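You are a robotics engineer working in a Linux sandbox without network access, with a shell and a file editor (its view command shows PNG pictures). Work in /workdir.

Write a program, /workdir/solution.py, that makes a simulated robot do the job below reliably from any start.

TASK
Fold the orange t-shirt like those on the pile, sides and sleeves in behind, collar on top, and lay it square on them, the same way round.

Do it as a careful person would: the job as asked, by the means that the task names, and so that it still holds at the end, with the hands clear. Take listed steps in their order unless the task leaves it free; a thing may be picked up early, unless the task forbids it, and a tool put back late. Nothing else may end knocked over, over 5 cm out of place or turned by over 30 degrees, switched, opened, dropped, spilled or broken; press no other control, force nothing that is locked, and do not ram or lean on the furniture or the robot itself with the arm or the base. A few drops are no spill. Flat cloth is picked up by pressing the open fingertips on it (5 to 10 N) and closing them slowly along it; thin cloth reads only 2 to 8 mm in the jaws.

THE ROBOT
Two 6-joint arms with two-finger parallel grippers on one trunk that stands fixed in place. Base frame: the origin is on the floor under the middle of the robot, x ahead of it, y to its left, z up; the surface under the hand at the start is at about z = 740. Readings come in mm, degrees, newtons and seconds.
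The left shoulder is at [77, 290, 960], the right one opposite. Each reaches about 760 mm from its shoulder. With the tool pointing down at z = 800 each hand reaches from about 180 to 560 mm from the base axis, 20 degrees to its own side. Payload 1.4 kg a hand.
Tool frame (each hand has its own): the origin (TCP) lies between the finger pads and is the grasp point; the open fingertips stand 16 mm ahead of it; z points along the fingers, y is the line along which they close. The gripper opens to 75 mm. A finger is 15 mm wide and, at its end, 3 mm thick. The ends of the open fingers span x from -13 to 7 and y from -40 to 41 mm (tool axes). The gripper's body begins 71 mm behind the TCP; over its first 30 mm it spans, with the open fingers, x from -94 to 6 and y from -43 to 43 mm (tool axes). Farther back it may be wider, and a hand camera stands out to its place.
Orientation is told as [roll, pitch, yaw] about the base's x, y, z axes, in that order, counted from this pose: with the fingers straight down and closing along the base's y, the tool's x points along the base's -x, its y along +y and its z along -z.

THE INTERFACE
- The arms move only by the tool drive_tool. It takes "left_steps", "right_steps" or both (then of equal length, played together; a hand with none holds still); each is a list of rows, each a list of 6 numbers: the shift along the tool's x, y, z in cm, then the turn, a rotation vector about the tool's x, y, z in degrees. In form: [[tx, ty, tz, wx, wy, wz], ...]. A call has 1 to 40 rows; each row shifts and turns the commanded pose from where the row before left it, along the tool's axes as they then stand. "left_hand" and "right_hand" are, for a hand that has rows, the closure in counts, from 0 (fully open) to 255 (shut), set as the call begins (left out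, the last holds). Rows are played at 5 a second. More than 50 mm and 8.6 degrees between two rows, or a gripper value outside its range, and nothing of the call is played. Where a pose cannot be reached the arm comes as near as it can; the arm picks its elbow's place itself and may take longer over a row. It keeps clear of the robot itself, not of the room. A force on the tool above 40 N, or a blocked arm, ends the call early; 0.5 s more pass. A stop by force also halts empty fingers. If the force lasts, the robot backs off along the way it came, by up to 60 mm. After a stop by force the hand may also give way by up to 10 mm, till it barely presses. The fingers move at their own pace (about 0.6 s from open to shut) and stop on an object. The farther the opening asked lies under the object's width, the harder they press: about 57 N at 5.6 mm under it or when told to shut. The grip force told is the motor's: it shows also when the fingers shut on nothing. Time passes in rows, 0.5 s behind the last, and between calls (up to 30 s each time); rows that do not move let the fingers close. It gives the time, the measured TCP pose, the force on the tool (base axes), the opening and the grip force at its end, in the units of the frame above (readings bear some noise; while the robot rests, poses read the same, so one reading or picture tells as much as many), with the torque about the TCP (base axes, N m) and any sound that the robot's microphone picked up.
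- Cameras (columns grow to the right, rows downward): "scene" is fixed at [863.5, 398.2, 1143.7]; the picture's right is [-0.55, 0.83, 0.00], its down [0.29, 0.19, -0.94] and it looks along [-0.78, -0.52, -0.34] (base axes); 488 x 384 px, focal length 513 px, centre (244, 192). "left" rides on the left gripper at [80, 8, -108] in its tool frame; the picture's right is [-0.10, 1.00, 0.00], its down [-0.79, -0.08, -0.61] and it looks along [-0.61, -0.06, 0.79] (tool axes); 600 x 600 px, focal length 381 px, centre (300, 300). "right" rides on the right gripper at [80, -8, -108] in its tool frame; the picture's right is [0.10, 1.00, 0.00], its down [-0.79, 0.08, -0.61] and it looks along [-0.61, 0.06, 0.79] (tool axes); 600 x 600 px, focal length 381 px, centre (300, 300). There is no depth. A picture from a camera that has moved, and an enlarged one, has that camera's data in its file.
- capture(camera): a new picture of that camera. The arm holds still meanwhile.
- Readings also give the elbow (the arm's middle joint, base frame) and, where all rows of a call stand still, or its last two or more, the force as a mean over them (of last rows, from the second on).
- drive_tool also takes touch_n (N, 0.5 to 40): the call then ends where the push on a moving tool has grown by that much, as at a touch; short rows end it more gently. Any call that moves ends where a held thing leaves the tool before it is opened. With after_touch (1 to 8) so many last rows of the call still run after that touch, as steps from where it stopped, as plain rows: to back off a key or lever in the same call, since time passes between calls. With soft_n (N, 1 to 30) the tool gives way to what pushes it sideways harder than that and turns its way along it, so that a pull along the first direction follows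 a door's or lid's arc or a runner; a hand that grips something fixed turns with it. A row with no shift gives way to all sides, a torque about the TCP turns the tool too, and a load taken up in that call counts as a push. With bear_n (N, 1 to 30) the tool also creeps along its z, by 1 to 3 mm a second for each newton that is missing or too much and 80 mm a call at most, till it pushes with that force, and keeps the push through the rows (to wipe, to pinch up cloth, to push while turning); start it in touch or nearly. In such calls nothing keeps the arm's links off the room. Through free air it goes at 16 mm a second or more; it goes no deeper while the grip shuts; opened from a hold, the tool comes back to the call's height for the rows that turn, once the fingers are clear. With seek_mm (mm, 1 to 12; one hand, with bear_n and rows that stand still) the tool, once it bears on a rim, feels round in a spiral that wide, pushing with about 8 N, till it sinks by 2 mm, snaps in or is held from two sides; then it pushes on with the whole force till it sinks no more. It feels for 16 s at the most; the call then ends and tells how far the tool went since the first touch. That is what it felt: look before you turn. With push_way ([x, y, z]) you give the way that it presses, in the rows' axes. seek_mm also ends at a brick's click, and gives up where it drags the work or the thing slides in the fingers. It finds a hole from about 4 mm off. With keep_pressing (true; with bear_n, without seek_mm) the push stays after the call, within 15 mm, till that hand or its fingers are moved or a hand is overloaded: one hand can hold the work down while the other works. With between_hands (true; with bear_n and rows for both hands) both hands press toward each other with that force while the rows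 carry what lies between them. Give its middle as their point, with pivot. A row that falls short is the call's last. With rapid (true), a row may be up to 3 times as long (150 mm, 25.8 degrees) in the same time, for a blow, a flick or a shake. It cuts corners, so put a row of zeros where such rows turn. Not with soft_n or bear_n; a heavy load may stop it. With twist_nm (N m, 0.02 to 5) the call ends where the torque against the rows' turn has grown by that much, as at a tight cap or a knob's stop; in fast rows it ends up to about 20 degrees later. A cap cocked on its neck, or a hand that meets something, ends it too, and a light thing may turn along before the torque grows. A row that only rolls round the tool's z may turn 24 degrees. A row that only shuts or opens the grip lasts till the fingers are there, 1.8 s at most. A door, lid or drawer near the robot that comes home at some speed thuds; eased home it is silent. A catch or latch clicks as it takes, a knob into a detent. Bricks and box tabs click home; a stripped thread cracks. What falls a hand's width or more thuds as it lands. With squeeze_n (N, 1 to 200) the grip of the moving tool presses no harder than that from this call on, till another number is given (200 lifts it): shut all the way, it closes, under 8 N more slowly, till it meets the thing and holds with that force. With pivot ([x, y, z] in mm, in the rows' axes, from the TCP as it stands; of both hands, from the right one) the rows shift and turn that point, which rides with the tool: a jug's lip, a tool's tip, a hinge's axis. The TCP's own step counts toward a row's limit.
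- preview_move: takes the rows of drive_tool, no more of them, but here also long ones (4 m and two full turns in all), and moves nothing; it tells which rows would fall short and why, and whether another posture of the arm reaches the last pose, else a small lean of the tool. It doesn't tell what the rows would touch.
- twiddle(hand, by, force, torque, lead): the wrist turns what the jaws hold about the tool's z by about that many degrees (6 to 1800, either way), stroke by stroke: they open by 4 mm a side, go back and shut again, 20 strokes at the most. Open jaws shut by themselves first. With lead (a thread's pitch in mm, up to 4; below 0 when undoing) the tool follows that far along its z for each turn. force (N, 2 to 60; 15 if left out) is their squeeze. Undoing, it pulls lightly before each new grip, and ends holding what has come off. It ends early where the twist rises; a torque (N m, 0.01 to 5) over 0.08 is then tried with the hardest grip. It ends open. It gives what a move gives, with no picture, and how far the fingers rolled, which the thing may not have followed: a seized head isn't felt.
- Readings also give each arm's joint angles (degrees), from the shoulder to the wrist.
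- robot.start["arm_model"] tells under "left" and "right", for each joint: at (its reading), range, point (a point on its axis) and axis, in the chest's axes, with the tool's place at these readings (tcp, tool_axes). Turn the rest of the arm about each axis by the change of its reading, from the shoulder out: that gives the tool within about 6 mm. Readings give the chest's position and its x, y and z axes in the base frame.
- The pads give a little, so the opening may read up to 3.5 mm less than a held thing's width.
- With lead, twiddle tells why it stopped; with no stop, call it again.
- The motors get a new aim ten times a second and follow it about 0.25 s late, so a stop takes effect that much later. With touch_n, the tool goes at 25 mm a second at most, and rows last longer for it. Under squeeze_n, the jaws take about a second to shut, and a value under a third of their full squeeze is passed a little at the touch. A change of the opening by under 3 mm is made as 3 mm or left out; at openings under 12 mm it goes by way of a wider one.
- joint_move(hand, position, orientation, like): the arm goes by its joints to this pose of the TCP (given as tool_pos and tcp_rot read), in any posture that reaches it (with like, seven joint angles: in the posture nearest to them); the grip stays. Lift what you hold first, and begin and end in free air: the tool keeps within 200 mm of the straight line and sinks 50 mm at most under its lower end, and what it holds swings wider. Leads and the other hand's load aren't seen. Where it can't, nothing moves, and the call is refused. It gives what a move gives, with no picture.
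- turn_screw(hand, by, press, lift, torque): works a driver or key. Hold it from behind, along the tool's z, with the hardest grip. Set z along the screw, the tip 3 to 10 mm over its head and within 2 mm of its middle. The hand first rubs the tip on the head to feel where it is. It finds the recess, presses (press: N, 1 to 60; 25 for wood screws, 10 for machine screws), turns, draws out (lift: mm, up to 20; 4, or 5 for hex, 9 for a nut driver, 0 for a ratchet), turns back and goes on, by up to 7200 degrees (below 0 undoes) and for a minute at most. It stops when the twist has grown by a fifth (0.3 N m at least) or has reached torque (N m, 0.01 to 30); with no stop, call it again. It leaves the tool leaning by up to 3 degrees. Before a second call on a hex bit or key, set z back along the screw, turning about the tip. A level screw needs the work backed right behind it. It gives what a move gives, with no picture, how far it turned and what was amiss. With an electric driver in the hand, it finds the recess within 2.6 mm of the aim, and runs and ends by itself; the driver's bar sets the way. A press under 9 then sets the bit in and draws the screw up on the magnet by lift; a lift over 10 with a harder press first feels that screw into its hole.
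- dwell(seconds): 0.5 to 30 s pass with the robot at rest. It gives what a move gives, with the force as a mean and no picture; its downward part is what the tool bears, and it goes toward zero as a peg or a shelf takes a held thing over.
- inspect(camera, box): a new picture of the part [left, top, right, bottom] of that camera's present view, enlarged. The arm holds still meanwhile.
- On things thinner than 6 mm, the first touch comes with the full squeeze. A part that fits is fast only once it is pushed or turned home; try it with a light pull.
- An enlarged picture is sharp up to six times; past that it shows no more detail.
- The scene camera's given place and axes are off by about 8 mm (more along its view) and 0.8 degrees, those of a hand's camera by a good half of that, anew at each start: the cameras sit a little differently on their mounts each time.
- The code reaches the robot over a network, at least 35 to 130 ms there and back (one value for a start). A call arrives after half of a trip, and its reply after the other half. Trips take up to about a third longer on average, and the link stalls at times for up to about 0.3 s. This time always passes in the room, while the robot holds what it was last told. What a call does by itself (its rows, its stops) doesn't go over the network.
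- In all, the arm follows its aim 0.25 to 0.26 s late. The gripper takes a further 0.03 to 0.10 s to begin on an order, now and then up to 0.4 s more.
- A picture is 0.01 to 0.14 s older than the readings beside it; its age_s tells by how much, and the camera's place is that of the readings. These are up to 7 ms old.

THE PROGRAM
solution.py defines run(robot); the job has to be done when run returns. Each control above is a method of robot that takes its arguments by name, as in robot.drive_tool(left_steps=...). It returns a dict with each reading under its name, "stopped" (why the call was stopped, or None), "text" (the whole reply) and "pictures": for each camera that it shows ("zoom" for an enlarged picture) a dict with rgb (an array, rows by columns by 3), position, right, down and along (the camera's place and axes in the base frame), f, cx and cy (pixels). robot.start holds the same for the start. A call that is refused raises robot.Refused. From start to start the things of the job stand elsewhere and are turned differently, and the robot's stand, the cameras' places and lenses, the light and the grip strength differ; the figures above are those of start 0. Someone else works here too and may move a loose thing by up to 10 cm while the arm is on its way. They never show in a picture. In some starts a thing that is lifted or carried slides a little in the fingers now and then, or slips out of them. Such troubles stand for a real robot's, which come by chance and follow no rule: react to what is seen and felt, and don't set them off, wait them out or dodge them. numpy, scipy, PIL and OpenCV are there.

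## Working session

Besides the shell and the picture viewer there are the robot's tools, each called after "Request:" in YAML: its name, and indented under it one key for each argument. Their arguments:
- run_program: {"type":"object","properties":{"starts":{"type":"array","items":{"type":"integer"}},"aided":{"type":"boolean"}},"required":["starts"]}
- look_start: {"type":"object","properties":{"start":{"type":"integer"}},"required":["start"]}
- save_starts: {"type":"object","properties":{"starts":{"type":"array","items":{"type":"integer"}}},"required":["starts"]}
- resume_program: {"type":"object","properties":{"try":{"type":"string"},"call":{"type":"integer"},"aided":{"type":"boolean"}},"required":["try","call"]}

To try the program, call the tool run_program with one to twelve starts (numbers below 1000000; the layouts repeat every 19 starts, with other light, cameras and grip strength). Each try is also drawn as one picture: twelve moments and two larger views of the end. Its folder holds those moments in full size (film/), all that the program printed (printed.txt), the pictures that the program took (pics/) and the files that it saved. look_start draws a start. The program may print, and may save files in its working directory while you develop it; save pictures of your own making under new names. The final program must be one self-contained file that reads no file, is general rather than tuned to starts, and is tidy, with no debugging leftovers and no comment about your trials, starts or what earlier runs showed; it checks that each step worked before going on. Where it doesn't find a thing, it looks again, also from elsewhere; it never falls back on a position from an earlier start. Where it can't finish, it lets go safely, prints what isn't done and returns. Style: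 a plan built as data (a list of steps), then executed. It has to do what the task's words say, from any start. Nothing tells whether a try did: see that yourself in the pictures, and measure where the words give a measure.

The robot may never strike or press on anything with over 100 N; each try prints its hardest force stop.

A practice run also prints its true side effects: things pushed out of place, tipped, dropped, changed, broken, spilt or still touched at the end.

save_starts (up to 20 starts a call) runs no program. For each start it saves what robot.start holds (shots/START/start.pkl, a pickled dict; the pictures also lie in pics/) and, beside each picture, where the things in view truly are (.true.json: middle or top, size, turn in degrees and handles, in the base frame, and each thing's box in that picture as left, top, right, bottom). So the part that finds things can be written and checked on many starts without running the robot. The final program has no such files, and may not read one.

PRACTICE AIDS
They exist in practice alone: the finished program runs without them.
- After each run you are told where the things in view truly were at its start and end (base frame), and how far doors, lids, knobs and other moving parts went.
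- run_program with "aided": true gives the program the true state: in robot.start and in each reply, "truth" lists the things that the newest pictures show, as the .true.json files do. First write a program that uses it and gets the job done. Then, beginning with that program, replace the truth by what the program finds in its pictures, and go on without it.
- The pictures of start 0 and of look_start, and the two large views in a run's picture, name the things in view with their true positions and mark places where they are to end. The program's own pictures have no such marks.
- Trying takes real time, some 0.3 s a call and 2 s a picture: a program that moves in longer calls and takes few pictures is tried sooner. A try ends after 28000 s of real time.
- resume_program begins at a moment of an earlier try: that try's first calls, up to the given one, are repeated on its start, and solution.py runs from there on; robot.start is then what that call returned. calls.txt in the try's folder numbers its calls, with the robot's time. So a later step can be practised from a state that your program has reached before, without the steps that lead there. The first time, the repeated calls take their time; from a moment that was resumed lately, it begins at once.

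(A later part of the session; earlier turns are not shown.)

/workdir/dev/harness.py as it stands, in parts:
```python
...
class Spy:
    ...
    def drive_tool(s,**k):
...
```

```bash
cd /workdir && cat src/rig.py dev/harness.py dev/sk0.py dev/e5.py
```

```text
# ---------------------------------------------------------------- moving

class Trouble(Exception):
    """A step did not work out; the plan decides how to go on."""


ROW_TIME, ROW_TURN, TRAVEL_SPEED = 0.2, 8.2, 235.0


def rows_of(tracks, speed):
    """Resamples finely drawn joint tracks into rows that all hands play together."""
    span = 0.0
    for hand, track in tracks.items():
        place, axes = pose_of(hand, track, TCP)
        turned = norm(turn_of(axes[:-1].transpose(0, 2, 1) @ axes[1:]))
        span = np.maximum(span, np.maximum(norm(np.diff(place, axis=0)) / (speed * ROW_TIME), turned / ROW_TURN))
    clock = np.r_[0.0, np.cumsum(span + 1e-6)]
    ticks = np.linspace(0, clock[-1], math.ceil(clock[-1]) + 1)[1:]
    return {hand: np.column_stack([np.interp(ticks, clock, q) for q in track.T]) for hand, track in tracks.items()}


def through(points, pieces=12):
    """A finely drawn polyline through the given points."""
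    points = np.asarray(points, float)
    ticks = np.linspace(0, len(points) - 1, (len(points) - 1) * pieces + 1)
    return np.column_stack([np.interp(ticks, np.arange(len(points)), column) for column in points.T])


def stance_of(hand, joints):
    """The fingertips' x, y, z and the tool's yaw and lean."""
    place, axes = pose_of(hand, joints)
    yaw = heading(axes[:, 1]) - 90.0
    yaw = outward(hand, place) + wrap(yaw - outward(hand, place))
    return np.r_[place, yaw, math.degrees(math.atan2(axes[:2, 2] @ way(yaw), -axes[2, 2]))]


def track_through(hand, stances):
    """Joint track through stances, leaning farther than they ask wherever the arm needs that."""
    line = through(stances)
    fits = slack(joints_for(hand, line[:, None, :3], attitude(line[:, 3:4], LEANS))) > 3.5
    off = np.where(fits, np.abs(LEANS - line[:, 4:]), np.inf)
    extra = np.where(off.min(1) < 1.3, 0.0, LEANS[off.argmin(1)] - line[:, 4])
    if not np.isfinite(off.min(1)[1:]).all():
        raise Trouble(f"the {hand} hand cannot reach {np.round(line[np.isinf(off.min(1))][-1])}")
    extra[0] = 0.0
    extra[1:-1] = (extra[:-2] + extra[1:-1] + extra[2:]) / 3
    return joints_for(hand, line[:, :3], attitude(line[:, 3], line[:, 4] + extra))


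class Rig:
    """The robot, moved in calibrated coordinates."""

    def __init__(self, robot):
        self.robot, self.reply = robot, robot.start
        self.calibration = Calibration()
        self.order = {hand: self.read_pose(hand) for hand in HANDS}
        self.trend = {hand: np.zeros(6) for hand in HANDS}
        self.opening = {hand: FULL_OPENING if self.width(hand) > 20 else 0.0 for hand in HANDS}

    @property
    def table_z(self):
        return self.calibration.table_z

    def read_pose(self, hand):
        axes = Rotation.from_euler("xyz", self.reply[hand + "_tcp_rot"], degrees=True).as_matrix() @ DOWN
        return np.array(self.reply[hand + "_tool_pos"], float), axes

    def read_joints(self, hand):
        return joints_for(hand, *self.read_pose(hand), TCP)

    def corrected(self, hand, joints):
        return joints + self.calibration.joint_error(hand, joints)

    def aim(self, hand):
        return self.corrected(hand, joints_for(hand, *self.order[hand], TCP))

    def stance(self, hand):
        return stance_of(hand, self.aim(hand))

    def tip(self, hand):
        return pose_of(hand, self.corrected(hand, self.read_joints(hand)))[0]

    def width(self, hand):
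        return self.reply[hand + "_gripper_width"]

    def force(self, hand):
        return np.array(self.reply.get(hand + "_mean force", self.reply[hand + "_ft_force"]), float)

    def play(self, rows, opening=None, **options):
        """Drives the hands through rows of joint angles."""
        self.opening.update(opening or {})
        for first in range(0, len(next(iter(rows.values()))), 40):
            call = dict(options)
            for hand, joints in rows.items():
                steps = []
                for q in joints[first:first + 40]:
                    told = q - self.calibration.joint_error(hand, q - self.calibration.joint_error(hand, q))
                    self.trend[hand] = np.clip(self.trend[hand] + told - joints_for(hand, *self.order[hand], TCP), -1, 1)
                    (place, axes), self.order[hand] = self.order[hand], pose_of(hand, told, TCP)
                    shift, turned = axes.T @ (self.order[hand][0] - place), turn_of(axes.T @ self.order[hand][1])
                    shift, turned = shift / max(1, norm(shift) / 49.8), turned / max(1, norm(turned) / 8.55)
                    self.order[hand] = place + axes @ shift, axes @ turn(turned)
                    steps.append(np.r_[shift / 10, turned].tolist())
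                call[hand + "_steps"] = steps
                if opening and hand in opening:
                    call[hand + "_hand"] = int(round(255 * (1 - opening[hand] / FULL_OPENING)))
            try:
                self.reply = self.robot.drive_tool(**call)
            except self.robot.Refused as refusal:
                self.order = {hand: self.read_pose(hand) for hand in HANDS}
                raise Trouble(f"a move was refused: {refusal}") from None
            if self.reply["stopped"]:
                self.order = {hand: self.read_pose(hand) for hand in HANDS}
                raise Trouble(f"a move was stopped: {self.reply['stopped']}")
            for hand in rows:
                lag = norm(self.order[hand][0] - self.read_pose(hand)[0])
                if lag > 18 + 4 * norm(self.force(hand)):
                    self.order[hand] = self.read_pose(hand)

    def move(self, *legs, speed=TRAVEL_SPEED, opening=None, rest=0, **options):
        """Moves the fingertips in straight legs; each leg maps hands to stances."""
        stances = {hand: [self.stance(hand)] for hand in HANDS if any(hand in leg for leg in legs)}
        for leg in legs:
            for hand, line in stances.items():
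                line.append(np.r_[leg[hand], line[-1][len(leg[hand]):]] if hand in leg else line[-1])
        tracks = {hand: track_through(hand, line) for hand, line in stances.items()}
        for hand, track in tracks.items():
            track[:12] += np.outer(np.linspace(1, 0, 12), self.aim(hand) - track[0])
        rows = rows_of(tracks, np.repeat(np.broadcast_to(speed, len(legs)), 12))
        self.play({hand: np.vstack([q] + [q[-1]] * rest) for hand, q in rows.items()}, opening, **options)

    def travel(self, goals, opening=None):
        """Takes empty hands to joint angles, keeping clear of each other, the trunk and the cloth."""
        now = {hand: self.aim(hand) for hand in HANDS}
        end = {hand: goals.get(hand, now[hand]) for hand in HANDS}
        best = None
        for detours in grid(range(4), range(4)).astype(int):
            tracks, gaps = {}, []
            for hand, detour in zip(HANDS, detours):
                middle = (now[hand] + end[hand]) / 2
                middle += ([0] * 6, [0, -12, -5, 0, 0, 0], [-18, -14, 0, 0, 0, 0], [-40, -25, 5, 0, 0, 0])[detour]
                tracks[hand] = through([now[hand], middle, end[hand]])
                low = (balls(hand, tracks[hand])[..., 2] - BALL_RADII).min(1)
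                gaps += [trunk_gap(hand, tracks[hand]), 35.0 + low - min(low[0], low[-1], self.table_z + 110)]
            gaps.append(arms_gap(tracks) - 30.0)
            fault = sum(max(0.0, min(30.0, gap[0], gap[-1]) - gap.min()) for gap in gaps)
            if best is None or fault + detours.sum() < best[0]:
                best = fault + detours.sum(), tracks
            if best[0] < 1:
                break
        self.play(rows_of(best[1], TRAVEL_SPEED), opening)

    def set_fingers(self, opening, rows=1, **options):
        self.opening.update(opening)
        for hand, width in opening.items():
            options[hand + "_steps"] = [[0.0] * 6] * rows
            options[hand + "_hand"] = int(round(255 * (1 - width / FULL_OPENING)))
        self.reply = self.robot.drive_tool(**options)

    def shoot(self, hand):
        return Shot(hand, self.robot.capture(camera=hand)["pictures"][hand], self.read_joints(hand))

    def survey_shot(self, hand):
        shot = self.shoot(hand)
        self.calibration.add(shot, self.width(hand) > FULL_OPENING - 1)
        return shot


# ---------------------------------------------------------------- looking at the table

CAMERA_AXES = np.array([[0.0, -0.79, -0.61], [1.0, 0.0, 0.0], [0.0, -0.61, 0.79]])


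def view_quality(hand, joints, spots):
    """How well the hand's camera would see each spot, from 0 to 1."""
    lens, axes = pose_of(hand, joints, LENS)
    rays = spots - lens[:, None]
    v = rays @ (axes @ turn([0, 0, 5.7 * SIDE[hand]]) @ CAMERA_AXES)
    x, y = v[..., 0] / np.maximum(v[..., 2], 1), v[..., 1] / np.maximum(v[..., 2], 1)
    seen = (np.abs(x) < 0.74) & (y > -0.74) & (y < -0.22 + np.maximum(np.abs(x) - 0.42, 0))
    return seen * (unit(rays)[..., 2] ** 2)


def viewpoint(rig, hand, spots, seen, other):
    """Joint angles from which the hand adds most to what is seen of the spots."""
    chance = np.random.default_rng(0)
    low, high = np.array([-100, -30, 45, 20, 35, -110]), np.array([85, 60, 120, 80, 145, 110])
    joints, now = chance.uniform(low, high, (1200, 6)), rig.aim(hand)
    for scatter in (12.0, 7.0, 4.0, 2.0):
        quality = view_quality(hand, joints, spots)
        tip = pose_of(hand, joints)[0]
        score = (np.maximum(quality, seen) + 0.25 * quality).mean(1) - np.abs(joints - now).max(1) / 2500
        score -= np.maximum(0, rig.table_z + 200 - tip[:, 2]) / 100
        top = np.argsort(-score)[:250]
        gap = np.minimum(arms_gap({hand: joints[top], OTHER[hand]: other}), trunk_gap(hand, joints[top]))
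        best = joints[top[np.argsort(np.maximum(0, 70 - gap) / 100 - score[top])[:25]]]
        joints = np.r_[best, np.clip(np.repeat(best, 20, 0) + chance.normal(0, scatter, (500, 6)), low, high)]
    return best[0]


ASIDE = np.array([-5.0, -22.0, 100.0, 78.0, 90.0, 0.0])


def look_at(rig, places):
    """One shot of the places from each hand."""
    spots = at_height(places, rig.table_z)
    first = min(HANDS, key=lambda hand: abs(distance(hand, spots.mean(0)) - 480))
    goals = {first: viewpoint(rig, first, spots, 0.0, ASIDE)}
    goals[OTHER[first]] = viewpoint(rig, OTHER[first], spots, view_quality(first, goals[first][None], spots), goals[first])
    rig.travel(goals, {hand: FULL_OPENING for hand in HANDS})
    return [rig.survey_shot(hand) for hand in HANDS]


def around(centre, radius):
    offsets = grid(np.linspace(-1, 1, 9), np.linspace(-1, 1, 9))
    return np.asarray(centre)[:2] + offsets[norm(offsets) < 1.1] * radius


class TopView:
    """Shots joined into one view from straight above."""

    def __init__(self, shots, chart, z):
        self.chart, self.shots = chart, shots
        self.rgb = np.zeros(chart.shape + (3,), np.uint8)
        self.table, self.cloth = np.zeros(chart.shape, bool), np.zeros(chart.shape, bool)
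        best = np.zeros(chart.shape, np.float32)
        for shot in shots:
            cloth, table = colours(shot.rgb)
            rgb, steep, kinds = shot.laid_on(chart, z, shot.rgb, shot.steepness(),
                                             np.dstack([cloth, table, shot.steepness() > 0]).astype(np.float32))
            inside = kinds[..., 2] > 0.99
            better = inside & (steep > best)
            self.rgb[better], best[better] = rgb[better], steep[better]
            self.cloth |= inside & (kinds[..., 0] > 0.5)
            self.table |= inside & (kinds[..., 1] > 0.5)
        self.cloth &= ~self.table
        self.seen = best > 0



# ---- dev harness
import pickle,time,os,traceback,builtins
np.set_printoptions(suppress=True,linewidth=200,precision=1)
_T0=time.time(); _N=[0]; _TAG=['']; _RIG=[None]
def log(*a):
    with open('log.txt','a') as f: builtins.print(*a,file=f)
def tag(t): _TAG[0]=t; log('##',t)
class Spy:
    def __init__(s,robot):
        s.r=robot;s.Refused=robot.Refused;s.start=robot.start;s.last=robot.start;s.calls=0;s.tr=None;s.note(s.start)
    def note(s,r):
        for t in r.get('truth') or []:
            if t['name'].startswith('orange'): s.tr=t
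    def drive_tool(s,**k):
        r=s.r.drive_tool(**k);s.last=r;s.calls+=1;s.note(r)
        o=f"{s.calls} real {time.time()-_T0:.0f} sim {r['time_s']} {(r['stopped'] or '')[:90]}"
        for h in HANDS:
            if h+'_steps' in k:
                g=_RIG[0];g.reply=r
                with open('dyn.txt','a') as f: builtins.print(s.calls,HANDS.index(h),*joints_for(h,*g.order[h],TCP),*g.read_joints(h),*g.force(h),*r[h+'_torque'],*g.trend[h],g.width(h),file=f)
                o+=f" | {h[0]}{len(k[h+'_steps'])} {np.round(stance_of(h,g.corrected(h,g.read_joints(h)))).astype(int)} off {np.round(g.read_pose(h)[0]-g.order[h][0]).astype(int)} F {g.force(h)} w {g.width(h)}"
        log(o,*[f'{a}={b}' for a,b in k.items() if a[:4] not in('left','righ')],*[f'{a}: {b}' for a,b in r.items() if a[:5] not in('left_','right','chest','left ') and a not in('stopped','text','time_s','truth','pictures')])
        return r
    def keep(s,r,cam,key):
        s.calls+=1;s.note(r);d=dict(r['pictures'][key]);d['cam']=cam;d['read']={k:v for k,v in s.last.items() if k not in('pictures','text')};d['truth']=r.get('truth');d['tag']=_TAG[0];d['call']=s.calls
        d['rgb']=cv2.imencode('.png',d['rgb'])[1]
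        pickle.dump(d,open(f'snap_{_N[0]:03d}.pkl','wb'));_N[0]+=1
        return r
    def capture(s,camera): return s.keep(s.r.capture(camera=camera),camera,camera)
    def inspect(s,camera,box): return s.keep(s.r.inspect(camera=camera,box=box),camera,'zoom')
    def dwell(s,**k):
        r=s.r.dwell(**k);s.last=r;s.calls+=1;s.note(r);return r
_V=[0]
def show(im,name=''):
    cv2.imwrite(f'view_{_V[0]:02d}_{name}.png',im[:,:,::-1]);_V[0]+=1
def top(rig,c,name,r=330):
    tag(name);sh=look_at(rig,around(c,r));c=np.asarray(c[:2],float)
    v=TopView(sh,Chart(c-380,c+380,1.),rig.table_z+5);im=v.rgb.copy();t=rig.robot.tr
    for i,p in enumerate(t['own_corners']+[t['neck']]): cv2.putText(im,'hHsSn'[i],tuple((v.chart.pixel(p)+[-5,5]).astype(int).tolist()),0,.6,(255,255,255),2)
    show(im,name);log(name,t);return v
def joints_at(h,s): s=np.asarray(s,float);return joints_for(h,s[...,:3],attitude(s[...,3],s[...,4]))
def plan_grasps(rig,P,want={}):
    C={}
    for h,p in P.items():
        c=grid(outward(h,p)+np.arange(-90,91,15),np.arange(0,46,5));p=np.r_[p[:2],rig.table_z]
        s=np.c_[np.tile(p,(len(c),1)),c];ok=(slack(joints_at(h,s-[0,0,20,0,0]))>4)&(slack(joints_at(h,s+[0,0,70,0,0]))>4);s=s[ok]
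        if not len(s): raise Trouble(f'unreachable {h} {p}')
        cost=s[:,4]/30+np.abs(s[:,3]-outward(h,p))/150+(np.abs(wrap(s[:,3]-want[h],180))/40 if h in want else 0)
        C[h]=(s,cost)
    if len(C)==1: return {h:s[c.argmin()] for h,(s,c) in C.items()}
    gap=arms_gap({'left':joints_at('left',C['left'][0])[:,None],'right':joints_at('right',C['right'][0])[None]})
    c=C['left'][1][:,None]+C['right'][1]+np.maximum(0,65-gap);i,j=np.unravel_index(c.argmin(),c.shape);log('gap',gap[i,j])
    return {'left':C['left'][0][i],'right':C['right'][0][j]}
STIFF=np.array([80,80,80,20,10,10.])
def pressed(h,q,F):
    J=(pose_of(h,q+np.eye(6)*.1)[0]-pose_of(h,q)[0])/math.radians(.1)/1000
    return q+np.degrees(J@F/STIFF)
def pinch(rig,st,opening=36,force=8):
    up=lambda dz:{h:st[h]+[0,0,dz,0,0] for h in st}
    G={h:joints_at(h,s) for h,s in up(70).items()}
    if len(G)==1:
        o=OTHER[list(G)[0]]
        if arms_gap({**G,o:rig.aim(o)})<200: G[o]=ASIDE+[-25,0,0,0,0,0]
    rig.travel(G,{h:opening for h in st});[rig.survey_shot(h) for h in st]
    rig.play({h:np.array([joints_at(h,s+[0,0,30,0,0]),joints_at(h,s+[0,0,8,0,0]),pressed(h,joints_at(h,s),-UP*force/2),pressed(h,joints_at(h,s),-UP*force)]) for h,s in st.items()})
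    rig.set_fingers({h:0 for h in st})
    rig.play({h:np.array([joints_at(h,s),joints_at(h,s+[0,0,30,0,0])]) for h,s in st.items()})
    log('PINCH',opening,force,{h:(rig.width(h),st[h][3:]) for h in st})
def first_lay(robot):
    robot=Spy(robot);rig=_RIG[0]=Rig(robot)
    for h in HANDS: rig.calibration.add(Shot(h,robot.start['pictures'][h],rig.read_joints(h)),True)
    t=robot.tr;c=np.array(t['centre'])
    rig.travel({h:np.array([40,-15,90,80,122,-110.]) for h in HANDS});[rig.survey_shot(h) for h in HANDS]
    top(rig,c,'heap',200);rig.calibration.refine()
    P={'right':np.array(t['corners'][1]),'left':np.array(t['corners'][3])}
    pinch(rig,plan_grasps(rig,{h:p[:2]+20*unit(c[:2]-p[:2]) for h,p in P.items()}))
    rig.move(hold(480,1000,260),hold(480,1200,320),hold(680,1150,340),hold(620,950,340),hold(500,830,340),hold(330,770,340))
    rig.set_fingers({h:40 for h in HANDS});rig.move(hold(330,860,340))
    top(rig,[480,100],'laid');return robot,rig
def hold(x,z,w,yc=100,l=0): return {h:np.r_[x,yc+SIDE[h]*w/2,z,outward(h,[x,yc+SIDE[h]*w/2]),l] for h in HANDS}
VAR=int(os.getcwd().split('start')[-1].split('_')[0])//19 if 'start' in os.getcwd() else 0
def run(robot):
    robot,rig=first_lay(robot)
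    t=robot.tr;s,S=np.array(t['own_corners'][2][:2]),np.array(t['own_corners'][3][:2]);n=np.array(t['neck'][:2])
    a=unit(s-S);up=-across(a)
    k=[1,.8,.55][VAR%3];op=[36,24,36,50][VAR//3%4];fo=[8,8,5,8][VAR//3%4]
    P={'left':n+(s-n)*k-up*(16 if k==1 else 8)-a*10,'right':n+(S-n)*k-up*(16 if k==1 else 8)+a*10}
    pinch(rig,plan_grasps(rig,P),op,fo);w=norm(P['left']-P['right'])-10
    rig.move(hold(480,1000,w-20),hold(400,1200,w),hold(260,1190,w));log(robot.tr)
    rig.move(hold(270,1130,w),hold(380,960,w),hold(520,830,w),hold(670,765,w))
    rig.set_fingers({h:30 for h in HANDS});rig.move(hold(670,840,w))
    top(rig,[480,100],'flat')
    t=robot.tr;hh,H=np.array(t['own_corners'][0][:2]),np.array(t['own_corners'][1][:2]);c=np.array(t['centre'][:2])
    P={'left':H+unit(c-H)*20,'right':hh+unit(c-hh)*20}
    pinch(rig,plan_grasps(rig,P),op,fo);w=235
    rig.move(hold(380,1000,w-20),hold(500,1200,w),hold(670,1190,w));log(robot.tr)
    rig.move(hold(680,1120,w),hold(580,960,w),hold(440,830,w),hold(260,765,w))
    rig.set_fingers({h:30 for h in HANDS});rig.move(hold(260,840,w))
    top(rig,[480,100],'hem')
```

```bash
cd /workdir/dev && cat u.py views.py && cat ../runs/007_start76/log.txt | cut -c1-330 | tail -40 && tail -30 ../runs/007_start76/calls.txt | cut -c1-400
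```

```text
import sys,pickle,glob,time,os
for _f in os.environ.get('MODS','kin cal').split(): exec(compile(open(f'/workdir/src/{_f}.py').read(),f'/workdir/src/{_f}.py','exec'))
np.set_printoptions(suppress=True,linewidth=200,precision=2)
def load(run): return [pickle.load(open(f,'rb')) for f in sorted(glob.glob(f'/workdir/runs/{run}/snap_*.pkl'))]
def tile(ims,C,name='a'):
    ims=list(ims);H=max(i.shape[0] for i in ims);W=max(i.shape[1] for i in ims)
    ims=[cv2.copyMakeBorder(i if i.ndim==3 else np.dstack([i]*3),0,H-i.shape[0]+2,0,W-i.shape[1]+2,cv2.BORDER_CONSTANT) for i in ims]
    C=min(C,len(ims))
    while len(ims)%C: ims.append(ims[0]*0)
    cv2.imwrite(f'/workdir/pics/{name}.png',np.vstack([np.hstack(ims[i:i+C]) for i in range(0,len(ims),C)])[:,:,::-1])
def load(run):
    D=[pickle.load(open(f,'rb')) for f in sorted(glob.glob(f'/workdir/runs/{run}/snap_*.pkl'))]
    for d in D:
        if d['rgb'].ndim==1: d['rgb']=cv2.imdecode(d['rgb'],1)
    return D
# usage: views.py RUN size cols [pattern] [starts]
from u import *
run,S,C=sys.argv[1],int(sys.argv[2]),int(sys.argv[3]);pat=sys.argv[4] if len(sys.argv)>4 else 'view_*'
ims=[]
for d in sorted(glob.glob(f'/workdir/runs/{run}*'),key=lambda s:int(s.split('start')[-1].split('_')[0])):
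    st=d.split('start')[-1]
    if len(sys.argv)>5 and st not in sys.argv[5].split(','): continue
    fs=sorted(f for p in pat.split(',') for f in glob.glob(d+'/'+p))
    for f in fs:
        im=cv2.imread(f)[:,:,::-1];k=S/max(im.shape[:2]);im=np.ascontiguousarray(cv2.resize(im,None,fx=k,fy=k,interpolation=cv2.INTER_AREA))
        cv2.putText(im,st+':'+os.path.basename(f)[5:-4],(3,12),0,.4,(255,255,255),1);ims.append(im)
    if os.environ.get('ROWS'):
        while len(ims)%C: ims.append(ims[0]*0)
tile(ims,C)
gap 68.9472646735785
7 real 20 sim 17.2  | l18 [406  73 815 -34  16] off [2 0 6] F [-1.1 -0.3  1. ] w 36.0 | r18 [583 -31 815  27  30] off [-1 -1  5] F [ 1.1  0.7 -0.4] w 36.0
10 real 35 sim 19.1  | l4 [404  73 744 -34  15] off [ 16 -12  24] F [-1.4  2.1  8.5] w 36.0 | r4 [584 -28 746  27  30] off [29 16 49] F [-1.7 -1.4 10.3] w 36.0
11 real 120 sim 24.7  | l1 [405  73 744 -34  15] off [ 17 -12  25] F [-0.7  0.8 11. ] w 7.5 | r1 [586 -22 747  28  31] off [31 21 49] F [-1.4 -0.3 10.1] w 3.2
12 real 141 sim 26.2  | l2 [398  78 757 -34  13] off [ -6   5 -13] F [ 0.3 -0.4 -1.3] w 3.9 | r2 [578 -28 753  27  29] off [ -6   2 -16] F [-0.3  0.  -0.9] w 3.2
PINCH 36 8 {'left': (3.9, array([-33.4,  15. ])), 'right': (3.2, array([27.3, 30. ]))}
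13 real 217 sim 32.7  | l29 [333 270 769  -6   0] off [ 3  0 -1] F [ 2.1  0.  -0.6] w 3.9 | r29 [332 -66 767  40   0] off [ 3  4 -3] F [ 2.   1.3 -0.5] w 3.1
14 real 229 sim 33.7  | l1 [329 270 768  -7   0] off [-1  0 -2] F [ 1.1 -0.2 -0.3] w 40.0 | r1 [331 -67 767  40   0] off [ 1  3 -3] F [ 1.3  1.2 -0.8] w 40.1
15 real 239 sim 34.7  | l2 [326 270 855  -7  -1] off [-3  0 -5] F [-0.9  0.2 -0.8] w 40.0 | r2 [327 -70 856  40  -1] off [-2  0 -4] F [-0.3  0.3 -1. ] w 40.1
## laid
16 real 248 sim 38.8  | l16 [ 354  187 1106  102  -37] off [ 1  0 -7] F [-0.7 -0.3 -1.5] w 75.0 | r16 [ 342  -74 1269  -93  -49] off [ 3  2 -4] F [-1.6  1.3 -2.8] w 75.0
laid {'name': 'orange t-shirt', 'centre': [438.0, 90.0, 746.0], 'corners': [[592.0, -49.0, 742.0], [685.0, 162.0, 746.0], [317.0, 282.0, 762.0], [278.0, -95.0, 749.0]], 'top_z': 775.0, 'own_corners': [[450.0, 158.0, 746.0], [407.0, 273.0, 741.0], [684.0, 151.0, 747.0], [293.0, -95.0, 758.0]], 'lies_open': 0.76, 'neck': [539.0, -
gap 151.8336098540683
19 real 255 sim 43.4  | l17 [639 111 812 -18  35] off [-4  2  3] F [-3.7  1.2 -0.1] w 24.0 | r17 [349 -74 816  37   1] off [2 2 7] F [-0.8  0.2 -0.1] w 24.0
22 real 265 sim 45.2  | l4 [643 109 744 -18  36] off [ 33 -12  55] F [-3.8  1.2 10.9] w 24.0 | r4 [347 -75 742  37   0] off [ 8  7 18] F [ 1.5 -1.3  8.5] w 24.0
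23 real 332 sim 50.9  | l1 [645 109 744 -18  36] off [2 0 0] F [-3.   1.   8.6] w 2.7 | r1 [347 -76 742  37   0] off [ 7  6 18] F [-0.4 -0.7  8.8] w 2.0
24 real 348 sim 51.9  | l2 [635 113 746 -18  33] off [ -7   3 -24] F [-4.4  1.5  4.3] w 2.7 | r2 [342 -80 761  38  -1] off [-4 -3 -8] F [ 0.5 -0.9 -0.9] w 1.9
PINCH 24 8 {'left': (2.7, array([-18.1,  35. ])), 'right': (1.9, array([37.9,  0. ]))}
25 real 377 sim 54.1  | l15 [518 234 927  -8   7] off [ 270  -43 -268] F [ 1.4  1.  -0.2] w 2.6 | r15 [478 -58 991  30  20] off [ 219   12 -194] F [-1.3  0.2 -2. ] w 1.9
{'name': 'orange t-shirt', 'centre': [470.0, 86.0, 845.0], 'corners': [[434.0, -73.0, 931.0], [519.0, -55.0, 908.0], [542.0, 255.0, 889.0], [338.0, 191.0, 742.0]], 'top_z': 1003.0, 'own_corners': [[501.0, 107.0, 742.0], [382.0, 202.0, 742.0], [542.0, 255.0, 889.0], [436.0, -67.0, 953.0]], 'lies_open': 0.37, 'neck': [547.0, 69.0,
26 real 391 sim 56.0  | l20 [ 308  263 1113   -8   21] off [-360   -3  349] F [0.4 0.1 1.1] w 2.7 | r20 [ 304  -65 1113   45   27] off [-360   12  353] F [-0.2  0.4  1.8] w 1.9
27 real 410 sim 57.0  | l1 [ 307  263 1111   -8   21] off [ 0  0 -2] F [ 0.4 -0.1  1. ] w 29.8 | r1 [ 303  -66 1112   45   27] off [-1 -1 -1] F [1.1 0.5 1.2] w 29.9
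28 real 418 sim 59.7  | l10 [666 269 835  -3  32] off [-4  0 -5] F [-5.3  0.7  0. ] w 29.8 | r10 [667 -74 850  21  43] off [-3 -4 10] F [-1.4 -0.8  0.4] w 29.9
## flat
29 real 421 sim 63.6  | l16 [ 374  218 1087  101  -41] off [ 6  1 -6] F [1.8 0.5 1.3] w 74.6 | r16 [ 392  -88 1185  -94  -46] off [ 0 -2 -1] F [1.3 0.4 1.1] w 74.8
flat {'name': 'orange t-shirt', 'centre': [306.0, 90.0, 761.0], 'corners': [[334.0, -103.0, 758.0], [319.0, 310.0, 744.0], [268.0, 293.0, 745.0], [288.0, -113.0, 742.0]], 'top_z': 801.0, 'own_corners': [[325.0, -42.0, 742.0], [265.0, 220.0, 742.0], [323.0, 302.0, 745.0], [303.0, -110.0, 742.0]], 'lies_open': 0.29, 'neck': [378.0
gap 69.66245524974931
32 real 428 sim 68.5  | l16 [272 198 809 -24   0] off [ 1 -3 -1] F [ 0.6 -0.3  0.2] w 24.5 | r16 [322 -26 816  15   0] off [ 0 -4  7] F [ 0.6 -0.6  1.5] w 24.0
35 real 447 sim 70.3  | l4 [271 197 748 -24   0] off [ 4 -5 15] F [-0.8 -0.5 20.1] w 24.5 | r4 [323 -26 748  16   0] off [ 6  5 24] F [-1.5 -1.3 10.5] w 24.0
36 real 558 sim 76.0  | l1 [272 201 747 -25   0] off [ 5 -2 14] F [-0.2  0.1 18.1] w 2.2 | r1 [323 -22 747  16   1] off [ 6  8 24] F [-0.1  0.5 10.6] w 1.9
37 real 580 sim 77.0  | l2 [267 202 762 -25  -1] off [-4  1 -8] F [ 1.1 -0.5 -0.7] w 2.0 | r2 [314 -30 759  16  -2] off [ -8  -8 -10] F [ 1.4  0.6 -0.8] w 1.9
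PINCH 24 8 {'left': (2.0, array([-25.2,   0. ])), 'right': (1.9, array([16.7,  0. ]))}
38 real 610 sim 80.9  | l16 [ 669  213 1183   -8   71] off [-1 -4 -7] F [-3.9 -1.7 -2.3] w 2.0 | r16 [ 661  -19 1189   25   81] off [-9 -1  0] F [-5.3 -1.1 -2.8] w 1.9
{'name': 'orange t-shirt', 'centre': [688.0, 88.0, 1055.0], 'corners': [[656.0, -72.0, 1073.0], [709.0, -57.0, 1121.0], [709.0, 211.0, 1082.0], [642.0, 212.0, 896.0]], 'top_z': 1218.0, 'own_corners': [[658.0, 8.0, 848.0], [663.0, 221.0, 884.0], [712.0, 205.0, 1079.0], [672.0, -40.0, 1092.0]], 'lies_open': 0.16, 'neck': [685.0, 7
39 real 628 sim 84.8  | l16 [260 213 760 -22   0] off [ 0 -5 -5] F [ 1.7 -1.9  0.2] w 2.0 | r16 [259 -20 761  54   0] off [-1 -2 -4] F [ 2.3  1.8 -1.7] w 1.7
40 real 633 sim 85.8  | l1 [260 212 761 -22   0] off [ 0 -5 -4] F [ 0.8 -0.8 -0.5] w 30.1 | r1 [257 -22 761  54  -1] off [-3 -4 -4] F [ 0.8  1.1 -0.8] w 29.8
41 real 638 sim 86.9  | l2 [255 215 833 -22  -1] off [-4 -2 -7] F [-2.2  1.3 -0.7] w 30.1 | r2 [255 -26 833  54  -1] off [-5 -8 -6] F [-0.3  0.7 -0.4] w 29.8
## hem
42 real 643 sim 91.3  | l18 [ 355  180 1111  102  -36] off [  3   0 -10] F [-0.1 -0.2 -1.7] w 74.6 | r18 [ 326 -101 1226  -94  -47] off [ 0 -2 -6] F [ 0.1  1.  -1.6] w 75.0
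hem {'name': 'orange t-shirt', 'centre': [385.0, 100.0, 753.0], 'corners': [[269.0, -46.0, 749.0], [581.0, -20.0, 742.0], [542.0, 230.0, 742.0], [253.0, 214.0, 758.0]], 'top_z': 795.0, 'own_corners': [[575.0, 2.0, 742.0], [502.0, 249.0, 743.0], [377.0, 218.0, 765.0], [358.0, -41.0, 752.0]], 'lies_open': 0.61, 'neck': [350.0, 88.
15 34.7 s drive_tool
16 38.8 s drive_tool
17 38.9 s capture
18 39.1 s capture
19 43.4 s drive_tool
20 43.5 s capture
21 43.6 s capture
22 45.2 s drive_tool
23 50.9 s drive_tool
24 51.9 s drive_tool
25 54.1 s drive_tool
26 56.0 s drive_tool
27 57.0 s drive_tool
28 59.7 s drive_tool
29 63.6 s drive_tool
30 63.7 s capture
31 63.9 s capture
32 68.5 s drive_tool
33 68.6 s capture
34 68.8 s capture
35 70.3 s drive_tool
36 76.0 s drive_tool
37 77.0 s drive_tool
38 80.9 s drive_tool
39 84.8 s drive_tool
40 85.8 s drive_tool
41 86.9 s drive_tool
42 91.3 s drive_tool
43 91.4 s capture
44 91.7 s capture
```

View /workdir/start0/pics/000_scene.png

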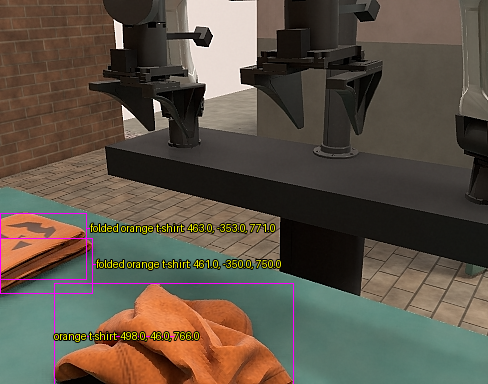

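```bash
cd /workdir && ls runs/007_start76 | head -60; cat runs/007_start76/printed.txt | head -20; grep -h -B1 -A0 "l1 " runs/007_start0/log.txt | cut -c1-200; grep -n "off \[ *-\?[0-9][0-9][0-9]" runs/00[67]*/log.txt | cut -c1-260
cat > solution.py <<'E'
import numpy as np
def run(robot):
    print(robot.start['text'])
    # lift both hands straight up and apart
    from scipy.spatial.transform import Rotation as R
    D=np.diag([-1.,1,-1]);r=robot.start
    def ax(h): return R.from_euler('xyz',r[h+'_tcp_rot'],degrees=True).as_matrix()@D
    k={}
    for h,g in(('left',[480,275,1000]),('right',[400,-75,1000])):
        d=ax(h).T@(np.array(g)-r[h+'_tool_pos'])/10/10
        k[h+'_steps']=[[*d,0,0,0]]*10+[[0]*6]*3
    r=robot.drive_tool(**k);print(r['text']);print({a:b for a,b in r.items() if a not in('text','truth')})
E
```

```text
calls.txt
dyn.txt
film
film.png
log.txt
pics
printed.txt
snap_000.pkl
snap_001.pkl
snap_002.pkl
snap_003.pkl
snap_004.pkl
snap_005.pkl
snap_006.pkl
snap_007.pkl
snap_008.pkl
snap_009.pkl
snap_010.pkl
snap_011.pkl
snap_012.pkl
snap_013.pkl
snap_014.pkl
snap_015.pkl
solution.py
view_00_heap.png
view_01_laid.png
view_02_flat.png
view_03_hem.png
10 real 35 sim 18.5  | l4 [404  72 742 -34  15] off [ 16 -12  23] F [-1.3  0.8 10.7] w 36.0 | r4 [586 -30 747  27  30] off [31 14 49] F [-2.4 -2.3 11. ] w 36.0
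11 real 68 sim 20.2  | l1 [404  70 743 -34  15] off [ 16 -14  23] F [-0.3  0.  10.7] w 5.0 | r1 [585 -25 747  27  31] off [30 18 49] F [-1.6 -0.8  9. ] w 3.1
--
13 real 161 sim 27.7  | l29 [335 262 769  -7   0] off [ 5 -8 -1] F [ 1.2 -0.4 -0.5] w 4.8 | r29 [331 -66 769  40   1] off [ 1  4 -1] F [ 2.5  3.  -1.1] w 3.0
14 real 178 sim 29.1  | l1 [331 264 768  -7  -1] off [ 1 -6 -2] F [ 1.1 -0.3 -0.6] w 39.8 | r1 [328 -68 770  40   0] off [-2  2  0] F [ 0.3  0.5 -0.4] w 40.0
--
22 real 212 sim 40.7  | l4 [642 175 741 -12  30] off [28 -6 48] F [ 1.4 -0.5  9. ] w 35.8 | r4 [294 -80 743  43   0] off [ 7  7 14] F [0.2 0.4 7.1] w 36.0
23 real 272 sim 46.3  | l1 [645 175 741 -12  30] off [3 0 0] F [-1.1  0.4  9. ] w 3.9 | r1 [294 -81 742  43   0] off [ 7  6 14] F [1.2 0.2 9. ] w 3.6
--
26 real 379 sim 54.1  | l17 [661 317 765   2  29] off [-8  4  0] F [-0.3 -0.5  0.3] w 3.9 | r17 [ 668 -114  779   17   35] off [-2 -2 14] F [-5.5 -0.3 -0.3] w 3.5
27 real 394 sim 55.6  | l1 [663 316 765   2  29] off [-7  4  0] F [-3.4 -0.   0.3] w 29.8 | r1 [ 668 -112  778   18   36] off [-2  0 13] F [ 0.2  0.3 -0.5] w 29.5
--
35 real 419 sim 67.4  | l4 [382 204 740 -16   0] off [ 4  0 13] F [ 0.6 -0.5  9.6] w 36.0 | r4 [418 -50 745  34   1] off [13  7 25] F [1.9 0.8 7. ] w 35.5
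36 real 476 sim 73.0  | l1 [381 203 740 -16  -1] off [ 3 -1 13] F [-0.2 -0.4  9.8] w 3.7 | r1 [416 -48 744  34   1] off [11  9 25] F [-0.9 -0.5  6.6] w 2.9
--
39 real 583 sim 81.6  | l16 [255 219 761 -22  -1] off [-4  2 -4] F [ 0.5 -0.5 -1.1] w 3.6 | r16 [265 -14 765  54   1] off [5 4 0] F [ 2.1  2.3 -1.2] w 2.9
40 real 594 sim 82.6  | l1 [255 219 761 -22  -1] off [-5  2 -4] F [ 1.   0.1 -0.3] w 29.6 | r1 [265 -14 765  54   0] off [5 3 0] F [ 1.   1.1 -0.1] w 29.9
runs/007_start0/log.txt:23:25 real 329 sim 50.1  | l15 [ 439  303 1136    1   30] off [185 -13 -53] F [2.  0.  1.6] w 3.7 | r15 [ 416 -110 1161   29   39] off [155   3 -29] F [-1.8 -0.7 -2.6] w 3.6
runs/007_start190/log.txt:11:13 real 117 sim 22.4  | l29 [ 479  239 1065   -9   25] off [140 -31 299] F [-1.7  0.6 -1.8] w 3.8 | r29 [ 482  -33 1009   32   24] off [150  32 234] F [-1.8 -1.  -1.4] w 3.1
runs/007_start57/log.txt:23:25 real 343 sim 51.7  | l15 [ 461  293 1088    0   23] off [ 208  -18 -101] F [-2.4  0.3 -1.8] w 1.7 | r15 [ 431 -101 1120   28   33] off [170   8 -68] F [-2.  -0.9 -2.3] w 3.1
runs/007_start76/log.txt:23:25 real 377 sim 54.1  | l15 [518 234 927  -8   7] off [ 270  -43 -268] F [ 1.4  1.  -0.2] w 2.6 | r15 [478 -58 991  30  20] off [ 219   12 -194] F [-1.3  0.2 -2. ] w 1.9
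runs/007_start76/log.txt:25:26 real 391 sim 56.0  | l20 [ 308  263 1113   -8   21] off [-360   -3  349] F [0.4 0.1 1.1] w 2.7 | r20 [ 304  -65 1113   45   27] off [-360   12  353] F [-0.2  0.4  1.8] w 1.9
runs/007_start95/log.txt:23:25 real 471 sim 50.5  | l14 [ 459  202 1087  -14   24] off [ 206  -17 -103] F [ 1.3 -0.4  1.1] w 2.0 | r14 [ 435   -9 1108   38   38] off [173   3 -80] F [-1.4 -1.  -1.9] w 1.6
```

Request:
resume_program:
  try: "007_start76"
  call: 25
  aided: true

```text
start 76: the program ran to its end; ended at 57 s after 1 calls; force stops 0; side effects: party tee is still touched; picture: runs/008_start76/film.png
truly, at the start (base frame, mm): orange t-shirt middle [498.0, 46.0, 766.0], its own corners (two of the hem, then the upper outer ends) [[516.0, 40.0, 741.0], [480.0, 97.0, 741.0], [457.0, 132.0, 745.0], [565.0, -26.0, 741.0]], the middle of its top edge [494.0, 161.0, 741.0], 24% lying open; folded orange t-shirt middle [463.0, -353.0, 771.0], turned -89.0 degrees; folded orange t-shirt middle [461.0, -350.0, 750.0], turned -91.0 degrees
truly, at the end (base frame, mm): orange t-shirt middle [435.0, 110.0, 870.0], its own corners (two of the hem, then the upper outer ends) [[503.0, 95.0, 742.0], [377.0, 211.0, 742.0], [501.0, 297.0, 937.0], [384.0, -84.0, 948.0]], the middle of its top edge [482.0, 93.0, 916.0], 29% lying open; folded orange t-shirt middle [463.0, -353.0, 771.0], turned -89.0 degrees; folded orange t-shirt middle [461.0, -350.0, 750.0], turned -91.0 degrees
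 1003.2]
right_tcp_rot: [1.1, -17.3, 30.2]
right_ft_force: [-0.8, -0.7, -0.5]
right_torque: [-0.02, 0.06, 0.05]
right_gripper_width: 1.9
right_finger_force: 57.2
right_joint angles: [28.3, 47.5, 0.0, 31.1, 84.2, 88.4, -1.8]
right_elbow: [249.0, -198.1, 1138.1]
left joints allow a turn about the tool's z of: [120.0, -120.0]
right joints allow a turn about the tool's z of: [120.0, -120.0]
chest position: [0.1, -0.1, 960.0]
chest axes: [[1.0, 0.0, -0.0001], [0.0, 1.0, 0.0], [0.0001, 0.0, 1.0]]
time_s: 56.7
left_tool_pos: [486.3, 263.0, 990.6]
left_tcp_rot: [0.3, -8.4, -8.3]
left_ft_force: [2.0, 0.2, 0.1]
left_torque: [0.0, -0.08, 0.06]
left_gripper_width: 2.6
left_finger_force: 14.9
left_joint angles: [5.2, 42.0, 0.0, 43.7, 86.0, 89.9, -3.0]
left_elbow: [256.0, 282.1, 1156.0]
left hand out of reach, approached as far as the arm can: row 9 (row 9: joint 4 at its end (1 is at the shoulder); short by 10.0 mm and 0.0 degrees)
right_tool_pos: [409.3, -74.7, 1002.7]
right_tcp_rot: [1.2, -17.6, 30.4]
right_ft_force: [2.7, 1.1, 1.9]
right_torque: [0.0, -0.01, 0.07]
right_gripper_width: 1.9
right_finger_force: 57.3
right_joint angles: [32.3, 26.3, 0.0, 66.4, 69.7, 89.3, 1.8]
right_elbow: [175.8, -227.0, 1196.8]
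left joints allow a turn about the tool's z of: [120.0, -120.0]
right joints allow a turn about the tool's z of: [120.0, -120.0]
chest position: [0.0, -0.1, 960.0]
chest axes: [[1.0, 0.0, 0.0], [0.0, 1.0, 0.0], [0.0, 0.0, 1.0]]
{'stopped': None, 'time_s': 56.7, 'left_tool_pos': [486.3, 263.0, 990.6], 'left_tcp_rot': [0.3, -8.4, -8.3], 'left_ft_force': [2.0, 0.2, 0.1], 'left_torque': [0.0, -0.08, 0.06], 'left_gripper_width': 2.6, 'left_finger_force': 14.9, 'left_joint angles': [5.2, 42.0, 0.0, 43.7, 86.0, 89.9, -3.0], 'left_elbow': [256.0, 282.1, 1156.0], 'left hand out of reach, approached as far as the arm can': 'row 9 (row 9: joint 4 at its end (1 is at the shoulder); short by 10.0 mm and 0.0 degrees)', 'right_tool_pos': [409.3, -74.7, 1002.7], 'right_tcp_rot': [1.2, -17.6, 30.4], 'right_ft_force': [2.7, 1.1, 1.9], 'right_torque': [0.0, -0.01, 0.07], 'right_gripper_width': 1.9, 'right_finger_force': 57.3, 'right_joint angles': [32.3, 26.3, 0.0, 66.4, 69.7, 89.3, 1.8], 'right_elbow': [175.8, -227.0, 1196.8], "left joints allow a turn about the tool's z of": [120.0, -120.0], "right joints allow a turn about the tool's z of": [120.0, -120.0], 'chest position': [0.0, -0.1, 960.0], 'chest axes': [[1.0, 0.0, 0.0], [0.0, 1.0, 0.0], [0.0, 0.0, 1.0]], 'pictures': {}}
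```

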